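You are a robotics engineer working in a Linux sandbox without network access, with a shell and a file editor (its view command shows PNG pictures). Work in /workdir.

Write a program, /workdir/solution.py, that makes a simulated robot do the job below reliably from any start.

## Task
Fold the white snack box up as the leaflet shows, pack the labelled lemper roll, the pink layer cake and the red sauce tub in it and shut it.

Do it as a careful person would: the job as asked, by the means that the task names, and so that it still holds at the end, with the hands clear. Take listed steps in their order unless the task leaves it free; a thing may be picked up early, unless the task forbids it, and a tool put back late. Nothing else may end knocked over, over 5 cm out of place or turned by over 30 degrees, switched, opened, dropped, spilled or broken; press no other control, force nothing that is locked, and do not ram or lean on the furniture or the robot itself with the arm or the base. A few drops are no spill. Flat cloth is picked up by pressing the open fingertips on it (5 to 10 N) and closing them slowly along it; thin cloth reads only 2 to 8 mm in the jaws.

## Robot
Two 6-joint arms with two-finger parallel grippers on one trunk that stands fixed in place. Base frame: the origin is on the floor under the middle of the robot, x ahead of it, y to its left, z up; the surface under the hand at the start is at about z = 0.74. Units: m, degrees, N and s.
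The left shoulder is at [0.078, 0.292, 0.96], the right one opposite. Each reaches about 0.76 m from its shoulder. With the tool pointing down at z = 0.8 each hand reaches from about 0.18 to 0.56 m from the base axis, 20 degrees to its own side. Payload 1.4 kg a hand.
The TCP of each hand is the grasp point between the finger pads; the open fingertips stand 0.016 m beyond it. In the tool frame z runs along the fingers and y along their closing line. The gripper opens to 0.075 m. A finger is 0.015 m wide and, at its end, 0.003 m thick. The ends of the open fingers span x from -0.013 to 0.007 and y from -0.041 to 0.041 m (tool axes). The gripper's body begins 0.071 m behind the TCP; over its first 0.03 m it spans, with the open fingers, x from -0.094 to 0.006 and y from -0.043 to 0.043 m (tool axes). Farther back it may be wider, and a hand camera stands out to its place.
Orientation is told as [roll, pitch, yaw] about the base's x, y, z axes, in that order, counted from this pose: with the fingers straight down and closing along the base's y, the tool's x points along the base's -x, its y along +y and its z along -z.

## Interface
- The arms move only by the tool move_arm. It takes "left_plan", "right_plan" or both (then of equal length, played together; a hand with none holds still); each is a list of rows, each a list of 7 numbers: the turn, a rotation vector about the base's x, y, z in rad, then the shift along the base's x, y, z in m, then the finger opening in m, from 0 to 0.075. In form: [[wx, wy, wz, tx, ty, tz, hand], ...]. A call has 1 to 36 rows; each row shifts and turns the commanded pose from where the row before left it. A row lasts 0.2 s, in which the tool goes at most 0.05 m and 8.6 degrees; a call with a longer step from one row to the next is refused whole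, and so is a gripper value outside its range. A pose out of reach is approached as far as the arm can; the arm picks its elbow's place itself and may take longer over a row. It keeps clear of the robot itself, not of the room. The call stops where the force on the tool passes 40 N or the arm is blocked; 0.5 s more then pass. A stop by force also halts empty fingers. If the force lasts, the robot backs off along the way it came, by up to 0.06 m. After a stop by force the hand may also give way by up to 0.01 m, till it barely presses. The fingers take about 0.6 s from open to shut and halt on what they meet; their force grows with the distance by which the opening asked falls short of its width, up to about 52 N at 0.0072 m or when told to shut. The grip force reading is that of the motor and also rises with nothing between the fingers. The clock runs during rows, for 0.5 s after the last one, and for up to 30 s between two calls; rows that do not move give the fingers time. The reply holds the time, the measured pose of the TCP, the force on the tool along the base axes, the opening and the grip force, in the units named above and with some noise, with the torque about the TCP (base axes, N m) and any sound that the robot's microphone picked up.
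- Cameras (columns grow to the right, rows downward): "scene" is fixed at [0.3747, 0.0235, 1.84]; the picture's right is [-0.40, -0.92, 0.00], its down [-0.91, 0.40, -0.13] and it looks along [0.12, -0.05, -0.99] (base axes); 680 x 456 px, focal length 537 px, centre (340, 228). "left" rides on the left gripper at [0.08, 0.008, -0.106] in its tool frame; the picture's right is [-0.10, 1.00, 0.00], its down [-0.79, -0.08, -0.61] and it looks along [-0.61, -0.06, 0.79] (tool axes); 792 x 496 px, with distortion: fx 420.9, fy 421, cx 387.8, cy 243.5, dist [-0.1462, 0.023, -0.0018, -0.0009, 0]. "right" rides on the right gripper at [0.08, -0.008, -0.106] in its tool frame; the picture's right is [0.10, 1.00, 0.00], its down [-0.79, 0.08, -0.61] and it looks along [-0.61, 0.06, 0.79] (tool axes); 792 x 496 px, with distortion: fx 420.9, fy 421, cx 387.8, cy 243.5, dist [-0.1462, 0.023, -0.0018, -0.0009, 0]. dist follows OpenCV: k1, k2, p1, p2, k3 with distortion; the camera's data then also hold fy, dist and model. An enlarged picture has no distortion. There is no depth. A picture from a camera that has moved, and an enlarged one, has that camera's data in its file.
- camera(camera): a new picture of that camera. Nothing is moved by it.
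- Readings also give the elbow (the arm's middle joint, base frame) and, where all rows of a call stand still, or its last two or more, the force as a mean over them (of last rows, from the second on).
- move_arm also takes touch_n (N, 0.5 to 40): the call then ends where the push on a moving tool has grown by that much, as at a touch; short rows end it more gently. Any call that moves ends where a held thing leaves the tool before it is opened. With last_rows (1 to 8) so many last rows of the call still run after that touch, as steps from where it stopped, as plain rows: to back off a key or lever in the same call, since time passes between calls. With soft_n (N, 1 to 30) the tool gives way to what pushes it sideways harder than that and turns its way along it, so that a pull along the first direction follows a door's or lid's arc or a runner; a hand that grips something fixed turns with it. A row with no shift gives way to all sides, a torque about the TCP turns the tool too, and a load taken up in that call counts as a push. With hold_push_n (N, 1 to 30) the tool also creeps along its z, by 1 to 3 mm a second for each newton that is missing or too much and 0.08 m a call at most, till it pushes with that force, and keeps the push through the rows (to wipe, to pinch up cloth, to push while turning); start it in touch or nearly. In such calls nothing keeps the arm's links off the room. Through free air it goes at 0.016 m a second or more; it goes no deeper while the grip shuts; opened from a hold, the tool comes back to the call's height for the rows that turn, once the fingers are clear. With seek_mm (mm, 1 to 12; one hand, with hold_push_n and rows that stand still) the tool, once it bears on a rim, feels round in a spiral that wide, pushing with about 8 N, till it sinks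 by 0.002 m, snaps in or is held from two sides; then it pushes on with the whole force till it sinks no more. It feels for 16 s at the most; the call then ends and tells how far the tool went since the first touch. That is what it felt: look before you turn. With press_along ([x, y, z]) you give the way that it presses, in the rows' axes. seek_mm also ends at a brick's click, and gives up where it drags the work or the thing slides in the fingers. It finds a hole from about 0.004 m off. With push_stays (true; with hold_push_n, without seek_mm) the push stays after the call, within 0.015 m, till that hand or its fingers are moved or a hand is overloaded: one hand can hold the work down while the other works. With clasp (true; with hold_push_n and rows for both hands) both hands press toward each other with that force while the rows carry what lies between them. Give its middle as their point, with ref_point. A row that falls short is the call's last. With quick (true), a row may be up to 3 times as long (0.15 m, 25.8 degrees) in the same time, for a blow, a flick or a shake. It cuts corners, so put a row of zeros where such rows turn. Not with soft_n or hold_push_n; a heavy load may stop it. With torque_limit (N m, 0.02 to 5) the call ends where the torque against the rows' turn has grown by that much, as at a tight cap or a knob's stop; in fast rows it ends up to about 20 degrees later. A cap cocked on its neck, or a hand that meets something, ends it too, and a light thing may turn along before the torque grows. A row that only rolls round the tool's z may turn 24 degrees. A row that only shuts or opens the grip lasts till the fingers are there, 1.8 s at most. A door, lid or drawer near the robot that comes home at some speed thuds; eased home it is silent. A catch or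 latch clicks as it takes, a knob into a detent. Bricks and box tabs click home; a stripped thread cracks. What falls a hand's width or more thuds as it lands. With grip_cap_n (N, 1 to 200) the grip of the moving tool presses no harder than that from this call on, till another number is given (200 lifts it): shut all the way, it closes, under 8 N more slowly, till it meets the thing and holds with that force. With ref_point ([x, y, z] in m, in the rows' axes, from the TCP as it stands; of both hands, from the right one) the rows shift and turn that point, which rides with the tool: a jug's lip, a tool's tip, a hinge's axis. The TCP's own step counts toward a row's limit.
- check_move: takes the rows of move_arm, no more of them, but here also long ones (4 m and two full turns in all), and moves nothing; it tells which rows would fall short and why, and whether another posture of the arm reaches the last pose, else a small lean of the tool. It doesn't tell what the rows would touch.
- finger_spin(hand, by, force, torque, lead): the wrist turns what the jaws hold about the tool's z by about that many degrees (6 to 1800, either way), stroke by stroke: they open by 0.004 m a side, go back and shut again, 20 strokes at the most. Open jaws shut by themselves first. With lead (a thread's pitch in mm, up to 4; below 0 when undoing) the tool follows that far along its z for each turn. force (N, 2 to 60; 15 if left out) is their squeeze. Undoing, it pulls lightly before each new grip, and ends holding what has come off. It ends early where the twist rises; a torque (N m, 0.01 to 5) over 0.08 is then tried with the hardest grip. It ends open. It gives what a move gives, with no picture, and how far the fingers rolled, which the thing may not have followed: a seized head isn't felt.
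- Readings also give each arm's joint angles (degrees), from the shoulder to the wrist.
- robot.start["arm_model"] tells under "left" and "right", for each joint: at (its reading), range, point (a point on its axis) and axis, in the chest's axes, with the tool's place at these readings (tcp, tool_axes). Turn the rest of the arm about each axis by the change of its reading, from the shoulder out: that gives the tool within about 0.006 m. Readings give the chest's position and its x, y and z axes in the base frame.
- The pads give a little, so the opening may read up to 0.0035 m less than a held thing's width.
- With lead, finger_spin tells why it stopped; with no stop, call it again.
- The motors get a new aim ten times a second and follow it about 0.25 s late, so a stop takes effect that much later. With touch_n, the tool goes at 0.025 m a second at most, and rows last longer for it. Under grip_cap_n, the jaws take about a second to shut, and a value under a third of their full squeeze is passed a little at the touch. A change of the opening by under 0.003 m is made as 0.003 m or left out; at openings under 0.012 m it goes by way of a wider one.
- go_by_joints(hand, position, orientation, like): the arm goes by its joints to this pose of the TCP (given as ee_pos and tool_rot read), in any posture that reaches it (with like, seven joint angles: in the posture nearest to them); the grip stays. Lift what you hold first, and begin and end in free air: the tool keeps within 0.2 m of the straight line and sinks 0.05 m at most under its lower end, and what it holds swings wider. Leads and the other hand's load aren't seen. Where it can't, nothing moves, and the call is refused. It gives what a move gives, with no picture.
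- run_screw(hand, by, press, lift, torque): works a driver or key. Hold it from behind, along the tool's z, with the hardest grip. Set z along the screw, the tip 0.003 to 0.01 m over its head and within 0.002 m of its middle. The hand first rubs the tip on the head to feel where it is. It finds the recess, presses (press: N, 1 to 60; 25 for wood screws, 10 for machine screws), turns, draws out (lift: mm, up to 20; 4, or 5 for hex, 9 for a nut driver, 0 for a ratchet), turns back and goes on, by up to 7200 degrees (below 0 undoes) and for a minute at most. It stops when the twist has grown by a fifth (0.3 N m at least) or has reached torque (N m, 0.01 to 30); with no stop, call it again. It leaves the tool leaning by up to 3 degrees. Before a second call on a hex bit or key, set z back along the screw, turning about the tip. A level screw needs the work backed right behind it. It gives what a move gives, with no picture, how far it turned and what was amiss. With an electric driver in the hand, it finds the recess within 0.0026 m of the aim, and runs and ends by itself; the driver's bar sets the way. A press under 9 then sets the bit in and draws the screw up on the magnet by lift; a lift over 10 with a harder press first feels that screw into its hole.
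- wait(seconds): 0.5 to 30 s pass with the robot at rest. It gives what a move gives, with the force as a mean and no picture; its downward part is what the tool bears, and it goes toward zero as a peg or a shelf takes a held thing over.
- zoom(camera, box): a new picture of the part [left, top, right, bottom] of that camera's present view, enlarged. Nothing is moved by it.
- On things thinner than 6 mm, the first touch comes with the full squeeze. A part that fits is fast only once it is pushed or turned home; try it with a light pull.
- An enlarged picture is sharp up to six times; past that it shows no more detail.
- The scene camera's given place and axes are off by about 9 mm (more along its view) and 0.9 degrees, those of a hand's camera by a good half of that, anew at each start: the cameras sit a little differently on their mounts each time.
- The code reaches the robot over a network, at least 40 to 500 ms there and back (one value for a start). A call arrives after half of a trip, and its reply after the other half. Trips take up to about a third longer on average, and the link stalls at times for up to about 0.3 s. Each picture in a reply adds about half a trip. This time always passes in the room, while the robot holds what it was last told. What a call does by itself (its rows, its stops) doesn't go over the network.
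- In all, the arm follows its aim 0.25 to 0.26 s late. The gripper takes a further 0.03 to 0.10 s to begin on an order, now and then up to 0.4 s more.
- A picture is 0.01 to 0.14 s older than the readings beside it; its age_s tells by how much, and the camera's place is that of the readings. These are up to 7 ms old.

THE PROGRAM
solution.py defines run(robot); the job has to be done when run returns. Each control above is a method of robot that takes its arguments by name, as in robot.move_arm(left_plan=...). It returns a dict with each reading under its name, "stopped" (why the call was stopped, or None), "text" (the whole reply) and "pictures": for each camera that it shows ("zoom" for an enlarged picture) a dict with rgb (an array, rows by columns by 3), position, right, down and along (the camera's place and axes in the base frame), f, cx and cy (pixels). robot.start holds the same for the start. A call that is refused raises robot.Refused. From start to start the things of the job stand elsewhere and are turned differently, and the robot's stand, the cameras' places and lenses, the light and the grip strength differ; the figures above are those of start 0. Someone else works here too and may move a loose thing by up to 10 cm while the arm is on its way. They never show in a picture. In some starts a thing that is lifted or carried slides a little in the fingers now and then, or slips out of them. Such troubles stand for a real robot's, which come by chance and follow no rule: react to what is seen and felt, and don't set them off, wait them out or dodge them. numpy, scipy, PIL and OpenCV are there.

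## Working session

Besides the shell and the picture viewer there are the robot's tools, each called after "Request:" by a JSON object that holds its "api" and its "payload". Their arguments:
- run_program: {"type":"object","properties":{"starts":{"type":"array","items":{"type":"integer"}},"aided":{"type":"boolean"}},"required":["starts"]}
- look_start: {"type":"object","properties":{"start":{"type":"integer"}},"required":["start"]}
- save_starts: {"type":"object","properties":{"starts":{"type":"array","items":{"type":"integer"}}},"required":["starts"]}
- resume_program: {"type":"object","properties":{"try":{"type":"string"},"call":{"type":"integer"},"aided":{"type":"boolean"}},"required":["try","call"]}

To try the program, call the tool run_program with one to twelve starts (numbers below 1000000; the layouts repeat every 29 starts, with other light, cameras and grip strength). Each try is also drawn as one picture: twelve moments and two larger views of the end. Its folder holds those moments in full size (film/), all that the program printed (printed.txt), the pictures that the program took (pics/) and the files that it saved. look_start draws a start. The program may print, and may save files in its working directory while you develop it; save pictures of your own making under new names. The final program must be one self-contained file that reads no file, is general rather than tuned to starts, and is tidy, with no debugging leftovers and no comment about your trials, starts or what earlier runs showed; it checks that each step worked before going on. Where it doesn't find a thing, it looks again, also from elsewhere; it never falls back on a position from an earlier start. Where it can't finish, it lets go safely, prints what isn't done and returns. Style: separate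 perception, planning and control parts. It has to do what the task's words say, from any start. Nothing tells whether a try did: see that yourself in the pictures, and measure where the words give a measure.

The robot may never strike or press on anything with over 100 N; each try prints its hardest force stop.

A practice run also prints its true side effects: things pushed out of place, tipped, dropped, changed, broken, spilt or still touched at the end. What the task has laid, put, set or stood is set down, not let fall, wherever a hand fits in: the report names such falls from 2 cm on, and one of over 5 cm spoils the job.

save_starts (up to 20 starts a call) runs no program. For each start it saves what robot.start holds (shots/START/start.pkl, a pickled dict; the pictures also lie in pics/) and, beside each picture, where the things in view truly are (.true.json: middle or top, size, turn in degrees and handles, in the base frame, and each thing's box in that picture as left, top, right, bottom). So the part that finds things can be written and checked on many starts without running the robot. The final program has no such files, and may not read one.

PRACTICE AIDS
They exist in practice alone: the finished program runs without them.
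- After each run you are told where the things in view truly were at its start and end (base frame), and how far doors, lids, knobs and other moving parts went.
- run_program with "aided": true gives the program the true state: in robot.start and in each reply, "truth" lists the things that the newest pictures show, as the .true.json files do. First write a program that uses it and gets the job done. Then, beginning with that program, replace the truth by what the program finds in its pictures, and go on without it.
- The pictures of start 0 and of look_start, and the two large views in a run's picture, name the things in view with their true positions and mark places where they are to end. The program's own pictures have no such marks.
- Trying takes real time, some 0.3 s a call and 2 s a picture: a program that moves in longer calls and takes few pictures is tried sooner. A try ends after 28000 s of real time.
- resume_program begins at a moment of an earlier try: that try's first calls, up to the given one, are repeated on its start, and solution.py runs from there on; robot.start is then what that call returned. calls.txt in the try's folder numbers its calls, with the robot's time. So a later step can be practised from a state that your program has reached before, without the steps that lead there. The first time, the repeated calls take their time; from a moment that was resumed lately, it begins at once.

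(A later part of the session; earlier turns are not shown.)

```bash
cd /workdir; cat src/e_control.py src/f_senses.py src/g_job.py | head -c 29000
```

```text
# ----------------------------------------------------------------------------
# Control
# ----------------------------------------------------------------------------
class Stopped(Setback):
    """The robot ended a move early."""


class Arms:
    """Moves the soft arms: a force is made by commanding a pose beyond the one that the hand is to have."""

    def __init__(self, robot, estimate):
        self.robot, self.estimate, self.reading = robot, estimate, robot.start
        self.command, self.aim, self.clicks = {}, {}, 0
        self.adrift = set(HANDS)
        for hand in HANDS:
            self.anchor(hand, self.reading[hand + '_opening'])

    def joints(self, hand):
        return inverse(hand, np.array(self.reading[hand + '_ee_pos']), from_rpy(self.reading[hand + '_tool_rot']))

    def opening(self, hand):
        return self.reading[hand + '_opening']

    def grip_force(self, hand):
        return self.reading[hand + '_grip_force']

    def anchor(self, hand, opening):
        """Takes the pose of a hand that touches nothing as its command."""
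        q = self.joints(hand)
        self.command[hand] = q
        self.aim[hand] = aim_of(hand, q + self.estimate.joint_error(hand, q), opening)

    def spring_torques(self, hand):
        return JOINT_STIFFNESS * (self.command[hand] - self.joints(hand))

    def actual(self, hand):
        """The present aim with the place, axes and force that the hand truly has."""
        q, aim, torques = self.joints(hand), self.aim[hand], self.spring_torques(hand)
        p, R, joints, axes = arm_links(hand, q + self.estimate.joint_error(hand, q) - JOINT_GIVE * torques)
        point = p + R @ aim.offset
        trust = vec(1, 1, 1, 4, 4, 4)
        force = np.linalg.lstsq(np.cross(axes, point - joints) * trust[:, None], torques * trust, rcond=None)[0]
        return aim.but(point=point, axes=R, force=force)

    def command_for(self, hand, aim):
        """The joint angles to ask for; an aim just beyond the arm's range is approached as far as may be."""
        close = []
        for near in drawn_in(hand, aim):
            q = near.joints(hand)
            if q is not None:
                q = near.command(hand, q) - self.estimate.joint_error(hand, q)
            if joint_margin(q) > 0:
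                return q
            close += [q] if joint_margin(q) > -6 else []
        if not close:
            raise Setback('a pose is out of reach of the %s hand' % hand)
        return np.clip(close[0], JOINT_RANGE[:, 0] + 0.005, JOINT_RANGE[:, 1] - 0.005)

    def follow(self, paths, pace=0.012, **options):
        """Leads hands through their lists of aims in step, by at most `pace` metres of command a row."""
        count = max(len(path) for path in paths.values())
        stations = {hand: [self.aim[hand]] + path + path[-1:] * (count - len(path)) for hand, path in paths.items()}
        steps = {hand: [] for hand in paths}
        for i in range(count):
            ends = {hand: (steps[hand][-1][1] if steps[hand] else self.command[hand],
                           self.command_for(hand, stations[hand][i + 1])) for hand in paths}
            rows = max(self.rows_between(hand, *ends[hand], pace) for hand in paths)
            for hand in paths:
                a, b = stations[hand][i:i + 2]
                slack = ends[hand][0] - self.command_for(hand, a)
                for share in np.linspace(0, 1, rows + 1)[1:]:
                    aim = a.towards(b, share)
                    steps[hand].append((aim, self.command_for(hand, aim) + slack * (1 - share)))
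        self.play(steps, **options)

    def swing(self, paths, pace=0.04):
        """Takes hands through their lists of aims in free air, straight by the joints."""
        count = max(len(path) for path in paths.values())
        steps = {hand: [(self.aim[hand], self.command[hand])] for hand in paths}
        for i in range(count):
            aims = {hand: path[min(i, len(path) - 1)] for hand, path in paths.items()}
            ends = {hand: (steps[hand][-1][1], self.command_for(hand, aims[hand])) for hand in paths}
            rows = max(self.rows_between(hand, *ends[hand], pace) for hand in paths)
            for hand, (a, b) in ends.items():
                steps[hand] += [(aims[hand], a + (b - a) * share) for share in np.linspace(0, 1, rows + 1)[1:]]
        self.play({hand: way[1:] for hand, way in steps.items()})

    @staticmethod
    def rows_between(hand, a, b, pace):
        poses = [forward(hand, a + (b - a) * share) for share in np.linspace(0, 1, 7)]
        shift = max(np.linalg.norm(v[0] - u[0]) for u, v in zip(poses, poses[1:]))
        twist = max(np.linalg.norm(log_rot(v[1] @ u[1].T)) for u, v in zip(poses, poses[1:]))
        return int(np.ceil(6 * max(shift / pace, np.degrees(twist) / min(7.0, 500 * pace), 0.01)))

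    def play(self, steps, holding=False, **options):
        """Sends lists of (aim, commanded joints) to the robot, a row each. Unless `holding`, card may leave the fingers.
        Any stop makes the measured poses the commands of both hands."""
        done, lapses = 0, 0
        while done < max(map(len, steps.values())):
            ways = {hand: way[done:done + 36] for hand, way in steps.items()}
            self.ask(self.robot.move_arm, **{hand + '_plan': self.rows(hand, way) for hand, way in ways.items()}, **options)
            for hand, way in ways.items():
                self.aim[hand], self.command[hand] = way[-1]
            self.clicks += self.reading['text'].count('click')
            stop = self.reading['stopped']
            if stop:
                idle = {hand: [(self.aim[hand], self.command[hand])] * max(map(len, steps.values())) for hand in HANDS}
                self.command, self.adrift = {hand: self.joints(hand) for hand in HANDS}, set(HANDS)
                if holding or 'left the tool' not in stop or lapses > 5:
                    raise Stopped(stop)
                row = done + int(re.search(r'row (\d+)', stop).group(1)) - 1
                steps, done, lapses = self.rejoined({**idle, **steps}, row), 0, lapses + 1
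            elif 'out of reach' in self.reading['text']:
                self.adrift.update(steps)
                raise Setback('a pose was out of reach')
            else:
                done += 36

    def rows(self, hand, way):
        poses = [forward(hand, q) for q in [self.command[hand]] + [q for _, q in way]]
        return [[float(v) for v in (*log_rot(b[1] @ a[1].T), *(b[0] - a[0]), aim.opening)]
                for a, b, (aim, _) in zip(poses, poses[1:], way)]

    def ask(self, control, **arguments):
        try:
            self.reading = control(**arguments)
        except self.robot.Refused as refusal:
            raise Setback('the robot refused a move (%s)' % refusal)

    def wait(self, seconds):
        self.ask(self.robot.wait, seconds=seconds)

    def escape(self, hand, opening):
        """Opens the fingers and lifts the hand straight up, wherever it is."""
        rows = [[0, 0, 0, 0, 0, rise, opening] for rise in [0] * 3 + [0.02] * 6]
        self.ask(self.robot.move_arm, **{hand + '_plan': rows})
        self.anchor(hand, opening)
        self.adrift.add(hand)

    def rejoined(self, steps, row):
        """The steps from a row on, after rows that lead there from the present commands."""
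        count = max(self.rows_between(hand, self.command[hand], way[row][1], 0.02) for hand, way in steps.items())
        return {hand: [(way[row][0], self.command[hand] + (way[row][1] - self.command[hand]) * k / count)
                       for k in range(1, count)] + way[row:] for hand, way in steps.items()}

    def realign(self, hand):
        """A stop leaves the robot's command known only roughly; a move to an absolute pose in free air mends that."""
        if hand in self.adrift:
            position, axes = forward(hand, self.command[hand])
            self.ask(self.robot.go_by_joints, hand=hand, position=position.tolist(), orientation=to_rpy(axes).tolist(),
                     like=self.reading[hand + '_joint angles'])
            self.adrift.discard(hand)


# ----------------------------------------------------------------------------
# Looking
# ----------------------------------------------------------------------------
NEAR_SEARCH = WIDE_SEARCH[1:]
FINE_SEARCH = ((8, (4, 3, 2)), WIDE_SEARCH[-1])


class Eyes:
    """Takes pictures and feeds them to the estimate."""

    def __init__(self, robot, arms):
        self.robot, self.arms, self.estimate = robot, arms, arms.estimate
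        self.scene = self.wrap(robot.start['pictures']['scene'], 'scene')
        self.white, self.tabletop = {}, Tabletop()

    def wrap(self, picture, camera):
        view = View(picture, camera, {h: self.arms.joints(h) for h in HANDS}, {h: self.arms.opening(h) for h in HANDS})
        self.estimate.aim_view(view)
        return view

    def view(self, camera):
        return self.wrap(self.robot.camera(camera=camera)['pictures'][camera], camera)

    def close_up(self, points):
        """An enlarged picture from the scene camera that takes in the points."""
        self.estimate.aim_view(self.scene)
        pixels, size = self.scene.project(points)[0], self.scene.size
        half = size * np.clip(((np.ptp(pixels, axis=0) + 24) / size).max(), 0.17, 1.0) / 2
        middle = np.clip((pixels.min(0) + pixels.max(0)) / 2, half, size - half)
        box = [int(v) for v in (*(middle - half), *(middle + half))]
        return self.wrap(self.robot.zoom(camera='scene', box=box)['pictures']['zoom'], 'scene')

    def box_view(self):
        return self.close_up(carton_points(self.estimate.carton()))

    def refine(self, view, search=NEAR_SEARCH, least=0.55):
        hidden = self.estimate.robot_cover(view)
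        fit = self.estimate.fit_carton(view, hidden, self.estimate.x, search)
        if fit is None or fit.score < least:
            return None
        self.estimate.accept(fit)
        if view.camera not in self.white and fit.weight.sum() > 40:
            self.white[view.camera] = card_colour(view, hidden, self.estimate.carton())
        return fit

    def search_box(self, view, twists, least=0.55):
        """Looks for the box all over a view, turned by any of the twists."""
        found, score = find_carton(view, self.estimate.robot_cover(view), self.estimate.carton(), twists)
        if score < 0.25:
            return None
        known = self.estimate.x.copy(), self.estimate.cov.copy()
        self.estimate.expect_place(found.centre, found.yaw, 0.02, 4)
        fit = self.refine(view, FINE_SEARCH if view.camera == 'scene' else WIDE_SEARCH, least)
        if fit is None:
            self.estimate.x, self.estimate.cov = known
        return fit

    def measure_bend(self, view, crease, low, high):
        """Finds a crease's angle within a range; None where the view doesn't show it."""
        angles = np.arange(low, high + 0.1, 1.0)
        evidence = self.estimate.scan_bend(view, self.estimate.robot_cover(view), crease, angles)
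        if evidence.max() < 2:
            return None
        self.estimate.expect_bend(crease, angles[evidence.argmax()], 3)
        self.refine(view, least=0.45)
        return self.estimate.carton().bends[crease]

    def measure_by_outline(self, view, crease, low, high):
        """Finds a crease's angle within a range from the carton's outline against the table."""
        angles = np.arange(high, low - 0.1, -2.0)
        return angles[self.estimate.scan_outline(view, self.tints(view), self.estimate.robot_cover(view), crease, angles).argmax()]

    def shows_card(self, corners):
        """Whether mostly card is seen within a patch of the table that should be bare."""
        view = self.close_up(corners)
        patch = view.cover([corners]) & ~self.estimate.robot_cover(view)
        return self.tints(view)['pale'][patch].sum() > 0.6 * patch.sum() + 50

    def tints(self, view):
        return tint_masks(view, self.white.get(view.camera, self.white['scene']))

    def map_table(self, views):
        for view in views:
            hidden = self.estimate.robot_cover(view)
            self.tabletop.add(view, self.tints(view), hidden)
        self.tabletop.conclude(self.estimate.carton())

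    def spot(self, view, snack, in_place=False):
        """A snack as a view shows it, and how well it fits."""
        hidden = self.estimate.robot_cover(view)
        card = view.cover(self.estimate.carton().pieces(), 2)
        return find_snack(view, self.tints(view), hidden, card, snack, self.tabletop, in_place)


# ----------------------------------------------------------------------------
# The job
# ----------------------------------------------------------------------------
class Job:
    def __init__(self, robot):
        self.estimate = Estimate()
        self.arms = Arms(robot, self.estimate)
        self.eyes = Eyes(robot, self.arms)
        self.tabletop, self.bench = self.eyes.tabletop, None
        self.loose, self.packed, self.holding = {}, {}, set()

    @property
    def carton(self):
        return self.estimate.carton()

    def note(self, text):
        pass

    def persist(self, step, *args, tries=4):
        """Does a step; after a setback clears the hands and does it again."""
        for left in reversed(range(tries)):
            try:
                return step(*args)
            except Setback as setback:
                self.note('setback: %s' % setback)
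                self.clear_hands(keep_hold=left == tries - 1)
                if not left:
                    raise
                print('Trying again, for %s.' % setback)

    # Moving the hands

    def obstacles(self, but=None):
        snacks = [snack.points() for name, snack in self.loose.items() if name != but]
        return np.vstack([carton_points(self.carton, ('base',)), self.tabletop.obstacles()] + snacks)

    def travel(self, hand, goal):
        arms, other = self.arms, OTHER[hand]
        obstacles = np.vstack([self.obstacles(), piece_points(robot_pieces(other, arms.joints(other), arms.opening(other)))])
        arms.swing({hand: plan_travel(hand, arms.aim[hand], goal, obstacles)})
        arms.realign(hand)

    def retire(self, *hands, to=rest_aim):
        for hand in hands:
            if np.linalg.norm(self.arms.aim[hand].point - to(hand).point) > 0.005:
                self.travel(hand, to(hand))

    def let_up(self, *hands, back=0.03):
        aims = {hand: self.arms.aim[hand] for hand in hands}
        self.arms.follow({hand: [aim.relaxed(), aim.withdrawn(back)] for hand, aim in aims.items()}, pace=0.02)

    def press(self, hand, aims):
        """Pushes as hard as the aims ask, or as the robot's force limit allows."""
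        try:
            self.arms.follow({hand: aims})
        except Stopped:
            self.arms.follow({hand: [aims[-1].relaxed()], OTHER[hand]: [self.arms.aim[OTHER[hand]]]})

    def take(self, hand, grip, opening, back, rise=0.0):
        """Comes in along the fingers and shuts them on card."""
        self.travel(hand, grip.but(opening=opening).withdrawn(back).shifted(rise * Z))
        if not self.holding:
            self.confirm_box()
        self.arms.follow({hand: [grip.relaxed().but(opening=opening)]}, pace=0.02)
        self.shut_on_card(hand, [grip.relaxed(), grip], 35)

    def shut_on_card(self, hand, aims, force=25):
        self.arms.follow({hand: aims}, grip_cap_n=force)
        self.check_card(hand)

    def check_card(self, hand):
        if self.arms.opening(hand) < 0.0012:
            raise Setback('the %s hand does not have the card' % hand)

    def let_go(self, hand, opening=0.02, back=0.06, rise=0.015):
        aim = self.arms.aim[hand].relaxed()
        opened = aim.but(opening=opening)
        self.holding.discard(hand)
        self.arms.follow({hand: [aim] + [opened] * 3 + [opened.withdrawn(back).shifted(rise * Z)]}, pace=0.02)

    def clear_hands(self, keep_hold):
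        """The hands stop pushing, open, draw back from where they truly are and go to rest."""
        kept = {hand for hand in self.holding if keep_hold and self.arms.opening(hand) > 0.0012}
        if self.holding and not kept and max(self.carton.bends['inner', side] for side in HAND_AT) < 45:
            self.estimate.expect_bend('front', 61, 5)
        for hand in sorted(set(HANDS) - kept, key=lambda hand: (hand in self.holding, hand)):
            now = self.arms.actual(hand).relaxed()
            if np.linalg.norm(now.point - rest_aim(hand).point) > 0.03:
                now = now.but(opening=min(self.arms.opening(hand) + 0.014, OPEN))
                way = [now] * 4 + [aim for aim in (now.withdrawn(0.04), now.withdrawn(0.09)) if reach_margin(hand, [aim]) > 2]
                try:
                    self.arms.follow({hand: way}, pace=0.02)
                    self.retire(hand)
                except Setback:
                    self.arms.escape(hand, now.opening)
                    self.retire(hand)
        self.holding = kept

    # Finding things

    def views_from_elsewhere(self, *scene_views):
        """Ever more views of the table, for as long as they are asked for; hands that hold the box stay."""
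        free = [hand for hand in HANDS if hand not in self.holding]
        for place in (rest_aim, lookout_aim):
            self.retire(*free, to=place)
            yield from (look() for look in scene_views)
            yield from (self.eyes.view(hand) for hand in free)

    def find_box(self, twists=range(-36, 37, 6), least=0.55):
        for view in self.views_from_elsewhere(lambda: self.eyes.view('scene')):
            if self.eyes.search_box(view, twists, least):
                self.eyes.refine(self.eyes.box_view(), least=least)
                return view
        raise Setback('the box is not to be seen')

    def look_at_box(self, shift=0.006, twist=2, least=0.4):
        self.estimate.doubt_place(shift, twist)
        if self.carton.bends['back'] > 45:
            self.estimate.doubt_bends(['lid', 'flap', ('wing', 1), ('wing', -1)], 1)
        if not self.eyes.refine(self.eyes.box_view(), least=least):
            self.find_box(least=least)
        self.note('looked')

    def confirm_box(self):
        """Makes sure that the box, which no hand holds, has stayed in its place."""
        planned = self.carton
        self.estimate.doubt_place(0.003, 1)
        if not (self.eyes.refine(self.eyes.box_view(), least=0.42) and self.carton.near(planned, 0.007, 3)):
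            raise Setback('the box is not where it was')

    def check_bend(self, view, crease, least, most):
        """Measures a crease; one that the view doesn't show is taken to be as expected."""
        angle = self.eyes.measure_bend(view, crease, 0, most)
        self.note('measured %s %s' % (crease, angle))
        if angle is not None and angle < least:
            raise Setback('a panel has sprung back to %.0f degrees' % angle)

    def find_snacks(self, snacks):
        """Looks round each snack's last place, then all over the table."""
        def area(x, y, half):
            return lambda: self.eyes.close_up(vec(x, y, TABLE) + cuboid((-half, half), (-half, half), (0,)))

        areas = [area(*self.loose[snack.name].foot[:2], 0.13) for snack in snacks if snack.name in self.loose]
        best = {snack.name: (None, 0.3) for snack in snacks}
        for view in self.views_from_elsewhere(*areas, *(area(0.46, y, 0.25) for y in (0.22, -0.38, -0.05))):
            for snack in snacks:
                best[snack.name] = max(best[snack.name], self.eyes.spot(view, snack.at(TABLE * Z, 0)), key=lambda pair: pair[1])
            if min(score for _, score in best.values()) > 0.5:
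                break
        for name, (snack, _) in best.items():
            if snack is None:
                raise Setback('the %s is not to be seen' % name)
            self.loose[name] = snack
        self.note('snacks %s' % [float(round(score, 2)) for _, score in best.values()])

    def calibrate(self, count):
        """Each hand's camera looks at the flat blank, which shows where the hand truly is."""
        views = []
        for hand in HANDS:
            for aim in plan_survey(hand, self.carton)[:count]:
                self.travel(hand, aim)
                view = self.eyes.view(hand)
                if self.estimate.mount_spread(hand) > 0.002:
                    self.estimate.learn_mount(view)
                views += [view] if self.eyes.refine(view, WIDE_SEARCH) else []
            self.retire(hand)
        return views

    def survey(self):
        first = [self.eyes.wrap(self.eyes.robot.start['pictures'][hand], hand) for hand in HANDS]
        for view in first:
            self.estimate.learn_mount(view)
        self.arms.swing({hand: [rest_aim(hand)] for hand in HANDS})
        views = [self.eyes.scene, self.find_box(range(0, 360, 6))] + self.calibrate(3)
        self.eyes.map_table(views + [self.eyes.view(hand) for hand in HANDS])
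        side = 1 if cosd(self.carton.yaw) < 0 else -1
        self.bench = Bench(side, self.tabletop.overrun(Bench(side, 0).flat))
        self.find_snacks(SNACKS)

    # Moving the snacks

    def pick(self, snack, grip):
        """Comes down on a snack in steps, looking again before each, and gives it as it was gripped."""
        hand, arms = grip.hand, self.arms
        self.travel(hand, grip.approach(snack)[0])
        for step, tolerance in ((1, 0.03), (2, 0.012)):
            seen, score = self.eyes.spot(self.eyes.view(hand), snack, in_place=True)
            twist = 0 if seen is None or snack.round else wrap(seen.yaw - snack.yaw, 180)
            self.note('seen %.2f' % score)
            if score < 0.4 or np.linalg.norm(seen.foot - snack.foot) > tolerance or abs(twist) > 25:
                raise Setback('the %s is not where it was' % snack.name)
            snack = self.loose[snack.name] = snack.at(seen.foot, snack.yaw + twist)
            arms.follow({hand: [grip.approach(snack)[step]]})
        arms.follow({hand: [grip.aim(snack, -OPEN)] * 12}, grip_cap_n=snack.squeeze)
        self.note('gripped')
        self.check_grip(snack, grip)
        return snack

    def has(self, snack, grip):
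        return abs(self.arms.opening(grip.hand) - grip.width(snack)) < 0.012

    def check_grip(self, snack, grip):
        if not self.has(snack, grip):
            raise Setback('the %s is not in the fingers' % snack.name)

    def carry(self, grip, stations):
        """Under a lower cap the fingers keep their grip, but don't squeeze anew as soft food gives."""
        aims = [aim for _, aim in grip.carry(stations)]
        self.arms.follow({grip.hand: aims}, pace=0.015, holding=True, grip_cap_n=stations[0].squeeze / 2)
        self.check_grip(stations[0], grip)

    def set_down(self, grip):
        hand = grip.hand
        self.arms.follow({hand: [self.arms.aim[hand].but(force=-1.5 * Z)]}, holding=True)
        self.note('set down')
        self.let_go(hand, self.arms.opening(hand) + 0.009, HOVER, 0)

    def put_back(self, grip, stations):
        """After a setback a snack that is still in the fingers goes back the way it came."""
        self.arms.wait(2)
        if self.has(stations[0], grip):
            way, now = grip.carry(stations), self.arms.actual(grip.hand).relaxed()
            reached = int(np.argmin([np.linalg.norm(aim.point - now.point) for _, aim in way]))
            self.arms.aim[grip.hand] = now.but(opening=way[0][1].opening)
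            self.carry(grip, [snack for snack, _ in way[reached::-1]] + stations[:1])
            self.set_down(grip)

    def move(self, grip, stations, halts=()):
        """Picks a snack and takes it through its stations; at those numbered in `halts` the box's place is confirmed."""
        stations = [self.pick(stations[0], grip)] + stations[1:]
        try:
            for first, last in zip((0,) + halts, halts + (len(stations),)):
                self.carry(grip, stations[first:last + 1])
                if last in halts:
                    self.confirm_box()
        except Setback:
            self.note('trouble')
            self.put_back(grip, stations)
            raise
        self.set_down(grip)
        self.loose[stations[0].name] = stations[-1]

    def park(self, name):
        """Moves a snack that is in the way, or that could not be packed as it stands."""
        self.find_snacks([self.loose[name]])
        snack, obstacles = self.loose[name], self.obstacles(but=name)
        swept = swept_points(self.carton, self.bench, self.tabletop)
        if crowding(snack.foot, swept, []) > 0.008 or not any(packing_grips(snack, obstacles)):
            self.move_aside(snack, swept)

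    def move_aside(self, snack, swept):
        others = [other for other in self.loose.values() if other is not snack]
        plan = plan_parking(snack, others, swept, self.tabletop, self.obstacles(but=snack.name))
        if plan is None:
            raise Setback('the %s cannot be moved aside' % snack.name)
        self.move(*plan)

    def make_room(self):
        for snack in SNACKS:
            self.persist(self.park, snack.name)

    def lies_in_box(self, name):
        self.find_snacks([self.loose[name]])
        return (abs(self.carton.local(self.loose[name].foot))[:2] < (85, 55)).all()

    def pack(self, name):
        self.look_at_box()
        if not self.carton.near(WORK_PLACE, 0.03, 9):
            self.fetch_box()
        if not self.lies_in_box(name):
            plan = plan_packing(self.loose[name], self.carton, self.obstacles(but=name))
            if plan is None:
                self.move_aside(self.loose[name], carton_points(self.carton))
                raise Setback('the %s could not be packed from where it was' % name)
            self.move(*plan, halts=(3, 4))
            self.retire(*HANDS)
            self.look_at_box()
            if not self.lies_in_box(name):
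                raise Setback('the %s is not in the box' % name)
        self.packed[name] = self.loose.pop(name)

    # Bringing the blank to the bench

    def bring_blank(self):
        for _ in range(8):
            self.find_box()
            self.note('blank')
            carton, goal = self.carton, self.bench.flat
            if carton.near(goal, 0.014, 4):
                return
            way = plan_slide_way(carton, carton.towards(goal, 1 / FOLLOWS), self.tabletop)
            strokes = plan_slide(way, self.tabletop)
            for hand in HANDS:
                self.travel(hand, strokes[hand][0].withdrawn(0.03))
            self.confirm_box()
            self.arms.follow({hand: [aims[0].relaxed()] + aims for hand, aims in strokes.items()}, pace=0.015)
            self.note('slid')
            self.let_up(*HANDS)
            end = carton.towards(way[len(strokes['left']) - 1], FOLLOWS)
            self.estimate.expect_place(end.centre, end.yaw, 0.02, 6)
        raise Setback('the blank does not follow the fingers')

    def lay_out(self):
        """Leaves the flat blank at its place on the bench, with room round it."""
        self.find_box()
        self.make_room()
        if not self.carton.near(self.bench.flat, 0.014, 4):
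            self.bring_blank()
            self.make_room()
        self.calibrate(5)
        self.look_at_box()

    # Folding

    def tip_base(self, hand, hold):
        """With the back wall held flat, the base is raised and let down again; gives the tilt that it keeps."""
        side, arms = self.bench.side, self.arms
        push = self.carton.axes[:, 1]
        self.travel(hand, plan_raising(self.carton, side, 9)[0].relaxed().shifted(0.02 * Z - 0.007 * push))
        self.estimate.doubt_place(0.003, 1)
        self.eyes.refine(self.eyes.view(hand))
        aims = plan_raising(self.carton, side, 9)
        arms.follow({hand: [aims[0].shifted(-0.006 * push).but(force=-2.5 * Z), aims[0].but(force=5 * push - 2.3 * Z)]}, pace=0.007)
        self.note('edge')
        arms.follow({hand: aims, OTHER[hand]: plan_counter(hold, aims)})
        arms.wait(2)
        self.note('raised')
        off = [aims[-1].relaxed(), aims[-1].relaxed().shifted(-0.09 * push)]
        arms.follow({hand: off, OTHER[hand]: [hold]}, pace=0.02)
        self.estimate.flat = 'back'
        arms.follow({hand: [front_grip(self.carton.bent({'back': 22}), side, -92, 0.05, 23).withdrawn(0.06)]}, pace=0.03)
        tilt = self.eyes.measure_bend(self.eyes.view(hand), 'back', 0, 45)
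        self.note('tilt %s' % tilt)
        if tilt is None or tilt < 10:
            raise Setback('the base did not come up')
        return tilt

    def raise_walls(self):
        """Folds the back wall and the front wall, and turns the box with its front toward the robot."""
        bench, side, arms = self.bench, self.bench.side, self.arms
        self.look_at_box()
        if not self.carton.near(bench.flat, 0.025, 7):
            self.lay_out()
        hand, holder, hold = HAND_AT[-side], HAND_AT[side], back_wall_hold(self.carton, side)
        self.travel(holder, hold.withdrawn(0.03))
        self.confirm_box()
        arms.f
```

```bash
cd /workdir; cat src/e_control.py src/f_senses.py src/g_job.py | tail -c +29001; cat dev/R.py; cat tools/brief.py
```

```text
ollow({holder: [hold.relaxed(), hold]})
        tilt = self.tip_base(hand, hold)
        around = front_grip(self.carton, side, -92, 0.05, max(45 - tilt, 0))
        grip = front_grip(self.carton.bent({'back': 45}), side)
        arms.follow({hand: [around.withdrawn(0.04), around, grip.but(opening=0.012)]})
        self.shut_on_card(hand, [grip])
        self.estimate.expect_bend('back', 45, 3)
        self.let_up(holder)
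        self.retire(holder)
        self.note('pinched')
        arms.follow({hand: plan_overfolding(self.carton, bench)}, pace=0.02)
        arms.wait(15)
        self.note('overfolded')
        self.check_card(hand)
        arms.follow({hand: plan_front_wall(bench)}, pace=0.02)
        arms.wait(10)
        self.note('front bent')
        eased = bench.turned.bent({'front': 76})
        arms.follow({hand: plan_turning(bench) + [front_grip(eased, side)]}, pace=0.02)
        self.note('turned')
        self.check_card(hand)
        self.let_go(hand, 0.03, 0.11, 0)
        self.estimate.flat = 'base'
        self.estimate.expect_place(eased.centre, eased.yaw, 0.012, 4)
        self.estimate.expect_bend('front', 68, 5)
        self.estimate.expect_bend('back', 67, 5)
        self.estimate.doubt_bends(['lid'], 2)
        self.retire(hand)
        self.look_at_box()

    def take_box(self, side):
        """A hand takes the box, which no hand holds, and brings it to its place."""
        self.look_at_box()
        self.take(HAND_AT[side], box_hold(self.carton, side).relaxed(), 0.03, 0.055, 0.015)
        self.arms.follow({HAND_AT[side]: plan_squaring(self.carton, side)}, pace=0.015)
        self.estimate.expect_place(WORK_PLACE.centre, WORK_PLACE.yaw, 0.006, 2)
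        self.estimate.expect_bend('front', 89, 2)
        self.holding.add(HAND_AT[side])

    def fetch_box(self):
        """Brings the walled box back to its place from wherever it has got to."""
        side = -1 if self.carton.centre[1] > 0 else 1
        self.take_box(side)
        self.let_go(HAND_AT[side])
        self.retire(HAND_AT[side])
        self.look_at_box()

    def hold_box(self, side):
        """The hand of one side comes to hold the box, and the other hand is free."""
        hand = HAND_AT[side]
        if not self.holding:
            self.look_at_box()
            if self.carton.bends['inner', side] > 45 and not self.carton.near(WORK_PLACE, 0.03, 9):
                self.fetch_box()
            self.take_box(side)
        elif hand not in self.holding:
            self.take(hand, box_hold(self.carton, side), 0.026, 0.055, 0.015)
            self.holding.add(hand)
        if OTHER[hand] in self.holding:
            self.let_go(OTHER[hand])
        self.look_at_box()

    def release_box(self):
        for hand in sorted(self.holding):
            self.let_go(hand)
        self.retire(*HANDS)

    def work(self, hand, aims, **options):
        """One hand goes through its aims while the other holds the box against it."""
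        holder = OTHER[hand]
        hold = self.arms.aim[holder]
        self.arms.follow({hand: aims + aims[-1:], holder: plan_bracing(hold, aims) + [hold]}, **options)
        self.check_card(holder)

    def fold_ear(self, ear, side):
        self.hold_box(-side)
        hand, carton = HAND_AT[side], self.carton
        if ear == 'front ear':
            aims = plan_front_ear(carton, side)
            self.travel(hand, aims[0].withdrawn(0.06))
        else:
            aims = plan_back_ear(carton, side)
            self.travel(hand, aims[0].shifted(0.05 * side * carton.axes[:, 0] + 0.01 * Z))
            self.estimate.expect_bend('back', 57, 5)
        self.work(hand, aims)
        self.estimate.expect_bend((ear, side), 93, 5)
        self.note(ear)
        self.check_bend(self.eyes.view(hand) if ear == 'front ear' else self.eyes.box_view(), (ear, side), 60, 125)

    def right_back_wall(self, side):
        self.hold_box(-side)
        hand, aims = HAND_AT[side], plan_righting(self.carton, side)
        self.travel(hand, aims[0])
        self.arms.follow({hand: aims[1:]}, pace=0.015)
        self.estimate.expect_bend('back', 80, 3)
        self.eyes.measure_bend(self.eyes.box_view(), 'back', 60, 95)

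    def roll_side_wall(self, side):
        """The holder tips the box about a line on its own side, so that a finger gets under the free edge."""
        self.hold_box(-side)
        hand, holder, arms, carton = HAND_AT[side], HAND_AT[-side], self.arms, self.carton
        pivot = 98 if carton.bends['inner', -side] > 45 else 150
        aims, hold, out = plan_side_wall(carton, side), arms.aim[holder], side * carton.axes[:, 0]
        under = aims[0].relaxed()
        self.travel(hand, under.shifted(0.035 * out + 0.01 * Z))
        arms.follow({holder: [hold.relaxed(), hold.relaxed().turned(carton.at(-pivot * side, 0), carton.axes[:, 1], -8 * side)]})
        self.note('tilted')
        arms.follow({hand: [under.shifted(0.03 * out), under]})
        arms.follow({hand: aims[:1], holder: [hold.relaxed(), hold]})
        self.work(hand, aims[1:])
        self.note('laid over')
        if self.eyes.shows_card(np.array([carton.at(side * x, y) for x in (150, 220) for y in (-45, 45)])):
            raise Setback('the finger missed the edge of a side wall')
        arms.follow({hand: plan_tuck(carton, side)})
        self.note('tucked')
        heard = arms.clicks
        for force in (25, 35, 50):
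            arms.follow({hand: [arms.aim[hand].relaxed().but(opening=0.0)] * 3}, grip_cap_n=force)
            if arms.opening(hand) < 0.0115:
                break
        self.note('shut %d' % force)
        if arms.opening(hand) < 0.005:
            raise Setback('a side wall is not between the fingers')
        arms.follow({hand: [side_hold(carton, side, 0.0, 0)]}, grip_cap_n=25)
        for _ in range(5):
            clicked = arms.clicks >= heard + 2
            self.press(hand, [side_hold(carton, side, 0.0, 16)] * 3)
            self.press(hand, [side_hold(carton, side, 0.013, press) for press in (16, 26, 26)])
            self.note('press')
            if clicked:
                break
        if arms.clicks == heard:
            raise Setback('the tabs of a side wall did not click home')
        arms.follow({hand: [side_hold(carton, side, 0.013, 8), side_hold(carton, side, 0.0, 8)]}, grip_cap_n=20)
        for crease in ('outer', 'rim', 'inner', 'front ear', 'back ear'):
            self.estimate.expect_bend((crease, side), 90, 1)
        for wall in ('front', 'back'):
            self.estimate.expect_bend(wall, 88, 2)
        self.holding.add(hand)
        self.note('clicks %d' % (arms.clicks - heard))

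    def fold_flap(self, side):
        self.hold_box(-side)
        hand, aims = HAND_AT[side], plan_flap(self.carton, side)
        self.take(hand, aims[0].relaxed(), 0.06, 0.04)
        self.work(hand, aims[:4])
        self.note('flap turned')
        self.work(hand, aims[4:] + aims[-1:] * 5, pace=0.008)
        self.note('flap pushed')
        self.work(hand, [aims[-2].relaxed(), aims[-2].relaxed().shifted(0.02 * Z).withdrawn(0.06)])
        self.estimate.expect_bend('flap', 60, 5)
        self.check_bend(self.eyes.box_view(), 'flap', 40, 100)

    def fold_wing(self, side):
        self.hold_box(-side)
        hand, aims = HAND_AT[side], plan_wing(self.carton, side)
        self.travel(hand, aims[0].withdrawn(0.04))
        self.work(hand, aims[:7])
        self.note('wing pushed')
        self.work(hand, aims[7:-4], grip_cap_n=20)
        self.note('wing squeezed')
        self.work(hand, aims[-4:])
        self.estimate.expect_bend(('wing', side), 90, 4)
        self.check_bend(self.eyes.view(hand), ('wing', side), 65, 120)

    def set_fork(self, side):
        """The fingers get astride the flap's crease, with the flap folded far enough to pass the front wall."""
        hand = HAND_AT[side]
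        for lead in (0.7, 1.4, 0.0):
            self.travel(hand, plan_fork_entry(self.carton, side, 0)[0].withdrawn(0.02))
            self.estimate.doubt_bends(['lid', 'flap'], 3)
            self.eyes.refine(self.eyes.view(hand), least=0.4)
            self.note('looked')
            aims = plan_fork_entry(self.carton, side, lead)
            self.work(hand, aims)
            self.note('astride')
            now = self.arms.actual(hand)
            if abs(now.point[2] - aims[-1].point[2] + 0.004) < 0.016:
                return
            self.work(hand, [now.relaxed().but(opening=0.068), aims[0]])
        raise Setback('the flap did not go between the fingers')

    def shut_lid(self, side):
        self.hold_box(-side)
        self.set_fork(side)
        hand, arms, carton, angle = HAND_AT[side], self.arms, self.carton, 54
        self.let_go(OTHER[hand])
        self.retire(OTHER[hand])
        arms.follow({hand: [lid_fork(carton, side, t) for t in (6, 14, 26, 40, angle)]})
        self.note('lid %d' % angle)
        for _ in range(6):
            now = arms.actual(hand)
            spare = (now.point[2] - abs(now.axes[2, 1]) * FORK / 2 - TABLE) / MM - 77
            if spare < 3:
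                break
            angle += np.clip(spare / 2, 2, 8)
            arms.follow({hand: [lid_fork(carton, side, angle)]})
            self.note('lid %d' % angle)
        aims = plan_shutting(carton, side, 70)
        arms.follow({hand: aims})
        self.note('shutting')
        arms.wait(7)
        arms.follow({hand: [aims[-1].relaxed(), aims[-1].relaxed().shifted(0.08 * Z)]})
        self.retire(hand)
        for crease in ('lid', 'flap'):
            self.estimate.expect_bend(crease, 90, 2)
        self.look_at_box(0.012, 3)
        self.travel(hand, side_lookout(self.carton, side))
        angle = self.eyes.measure_by_outline(self.eyes.view(hand), 'lid', 30, 92)
        self.note('measured lid %s' % angle)
        self.retire(hand)
        if angle < 82:
            self.estimate.expect_bend('lid', angle, 4)
            raise Setback('the lid has sprung open again')


def job_steps(job):
    """The steps in the leaflet's order. The ears are folded first on the side whose wall is rolled in last."""
    def first():
        return -job.bench.side

    return ([('find the box and the snacks', job.survey), ('lay the blank out', job.lay_out),
             ('raise the front and back walls', job.raise_walls)]
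            + [('fold a %s in' % ear, lambda ear=ear, sign=sign: job.fold_ear(ear, sign * first()))
               for sign in (1, -1) for ear in ('back ear', 'front ear')]
            + [('set the back wall upright', lambda: job.right_back_wall(-first())),
               ('roll the first side wall in', lambda: job.roll_side_wall(-first())),
               ('roll the second side wall in', lambda: job.roll_side_wall(first())), ('let the box go', job.release_box)]
            + [('pack the %s' % snack.name, lambda snack=snack: job.pack(snack.name)) for snack in SNACKS]
            + [('bend the tuck flap', lambda: job.fold_flap(1)), ('bend the right wing', lambda: job.fold_wing(1)),
               ('bend the left wing', lambda: job.fold_wing(-1)), ('shut the lid', lambda: job.shut_lid(-1))])


def run(robot):
    job = Job(robot)
    steps = job_steps(job)
    for index, (_, step) in enumerate(steps):
        try:
            job.persist(step)
        except Setback as setback:
            print('Stopped, for %s. Not done: %s.' % (setback, '; '.join(name for name, _ in steps[index:])))
            return
    print('The box is folded, packed and shut.')
"""step runner with logging for the whole pipeline"""
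import pickle,sys,time,os,traceback,contextlib,glob
from H import *
SN={'lemper roll':'labelled lemper roll','layer cake':'pink layer cake','sauce tub':'red sauce tub'}
class Run:
    def __init__(s,robot,mark=None):
        if mark:
            m=pickle.load(open('/workdir/runs/'+mark+'.pkl','rb')); s.spy=Spy(robot,m['n'],m['start'],m['true'],m['box']); s.spy.things=m['things']; s.J=m['J']
            s.J.arms.robot=s.J.eyes.robot=s.spy
        else:
            s.spy=Spy(robot); s.J=Job(s.spy)
        s.A,s.E,s.I=s.J.arms,s.J.estimate,s.J.eyes; s.last=dict(s.spy.true); s.k=0; s.said={}; s.hook()
    def hook(s):
        s.J.note=s.note
        def refine(view,*a,**k):
            f=Eyes.refine(s.I,view,*a,**k); s.k+=1
            g=f or s.E.fit_carton(view,s.E.robot_cover(view),s.E.x,a[0] if a else NEAR_SEARCH)
            print('[%d%s %s%s]'%(s.k,view.camera[0],g and '%.2f w%d'%(g.score,g.weight.sum()),'' if f else ' REJECTED'),end=''); Image.fromarray(draw_fit(view,g,s.E.robot_cover(view))).save('fit%02d.jpg'%s.k); return f
        s.I.refine=refine
    def mark(s,name):
        J=s.J; J.arms.robot=J.eyes.robot=None; del J.note,s.I.refine
        pickle.dump(dict(n=s.spy.n,start=s.spy.start,true=s.spy.true,box=s.spy.box,things=s.spy.things,J=J),open('%s.pkl'%name,'wb'))
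        J.arms.robot=J.eyes.robot=s.spy; s.hook(); print('MARK',name,'call',s.spy.n,'t=%.0f'%getattr(s.spy,'time',0))
    def note(s,text):
        C=s.E.carton()
        if text.startswith('setback'): print('!!',' < '.join('%s:%d'%(x.name,x.lineno) for x in traceback.extract_tb(sys.exc_info()[2])[:0:-1]))
        if text.startswith('measured'):
            k=eval(text[9:text.rindex(' ')]) if '(' in text else text.split()[1]; v=text.split()[-1]; text='measured %s %s true %s'%(tag(k),v[:4],s.spy.angles(k))
        if not text.startswith(('snacks','seen','gripped','set down','trouble')): Lab.note(s,text)
        else:
            print('#%d %s'%(s.spy.n,text),end='')
            for n,k in {**s.J.loose,**s.J.packed}.items():
                t=s.spy.things.get(SN[n]); key=(tuple(k.foot),t and tuple(t['centre'])); same=s.said.get(n)==key; s.said[n]=key
                if t and not same: print(' %s at %s err(%.0f,%.0f,%.0f) z%.0f tilt%s'%(n[-4:],(np.array(t['centre'][:2])*1e3).round().astype(int),*((k.foot-t['centre'])[:2]*1e3),0 if k.round else wrap(k.yaw-t['yaw'],180),(t['centre'][2]-TABLE-k.size[2]/2)*1e3,t.get('tilt')),end='')
            print(' open',[round(s.A.opening(h)*1e3,1) for h in HANDS])
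        if text=='looked':
            bad=['%s %.0f/%.0f'%(tag(k),C.bends[k],v) for k,v in s.spy.true.items() if abs(C.bends[k]-v)>5 and k in s.spy.seen]
            if bad: print('      est/true',', '.join(bad))
def main(robot,last=99,mark=None):
    """mark='075/13': go on after step 13 of run 075 at this start"""
    with open('log.txt','w',buffering=1) as f, contextlib.redirect_stdout(f):
        R=Run(robot,mark and mark.replace('/','_start%s/'%os.getcwd().split('start')[-1])); first=int(mark.split('/')[1])+1 if mark else 0; res='ok'
        for i,(name,step) in list(enumerate(job_steps(R.J)))[first:last+1]:
            print('==',i,name)
            try: R.J.persist(step); R.mark(i)
            except Exception as e:
                print('!!',' < '.join('%s:%d'%(x.name,x.lineno) for x in traceback.extract_tb(e.__traceback__)[:1:-1]),repr(e)); res='FAILED in %d %s at call %d: %r'%(i,name,R.spy.n,e); R.I.view('scene'); R.note('failed'); break
            if i==0: T=R.J.tabletop; print('side',R.J.bench.side); m=np.dstack([T.bare*90+(T.extent>0)*60,(T.extent>0)*100,T.covered*80]).astype(np.uint8); m[T.cells(T.fixtures)]=255; Image.fromarray(m[::-1,::-1]).save('map.png')
        R.I.view('scene'); print('END',res,'|',R.spy.angles())
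    print(res,'| setbacks',open('log.txt').read().count('setback:'),'|',R.spy.angles(*[k for k in ('lid','flap') if k in R.spy.true]))
"""brief.py RUN: setbacks, notes and results of a batch"""
import sys,glob,re
for f in sorted(glob.glob('/workdir/runs/%s_*/log.txt'%sys.argv[1])):
    print('=====',f.split('/')[-2]); step=''
    for l in open(f):
        l=re.sub(r'\[\d+[slr] [\d.]+ w\d+\]','',l.rstrip())
        if l.startswith('=='): step=l[3:5]
        if 'NOTE' in l and re.search(r'heard: (click|thud)(, click)*\.?$|left the tool|arrived',l) and 'thud' not in l: continue
        if re.search(r'!!|setback|NOTE|END|trouble'+''.join('|'+a for a in sys.argv[2:]),l): print(step,l[:230])
```

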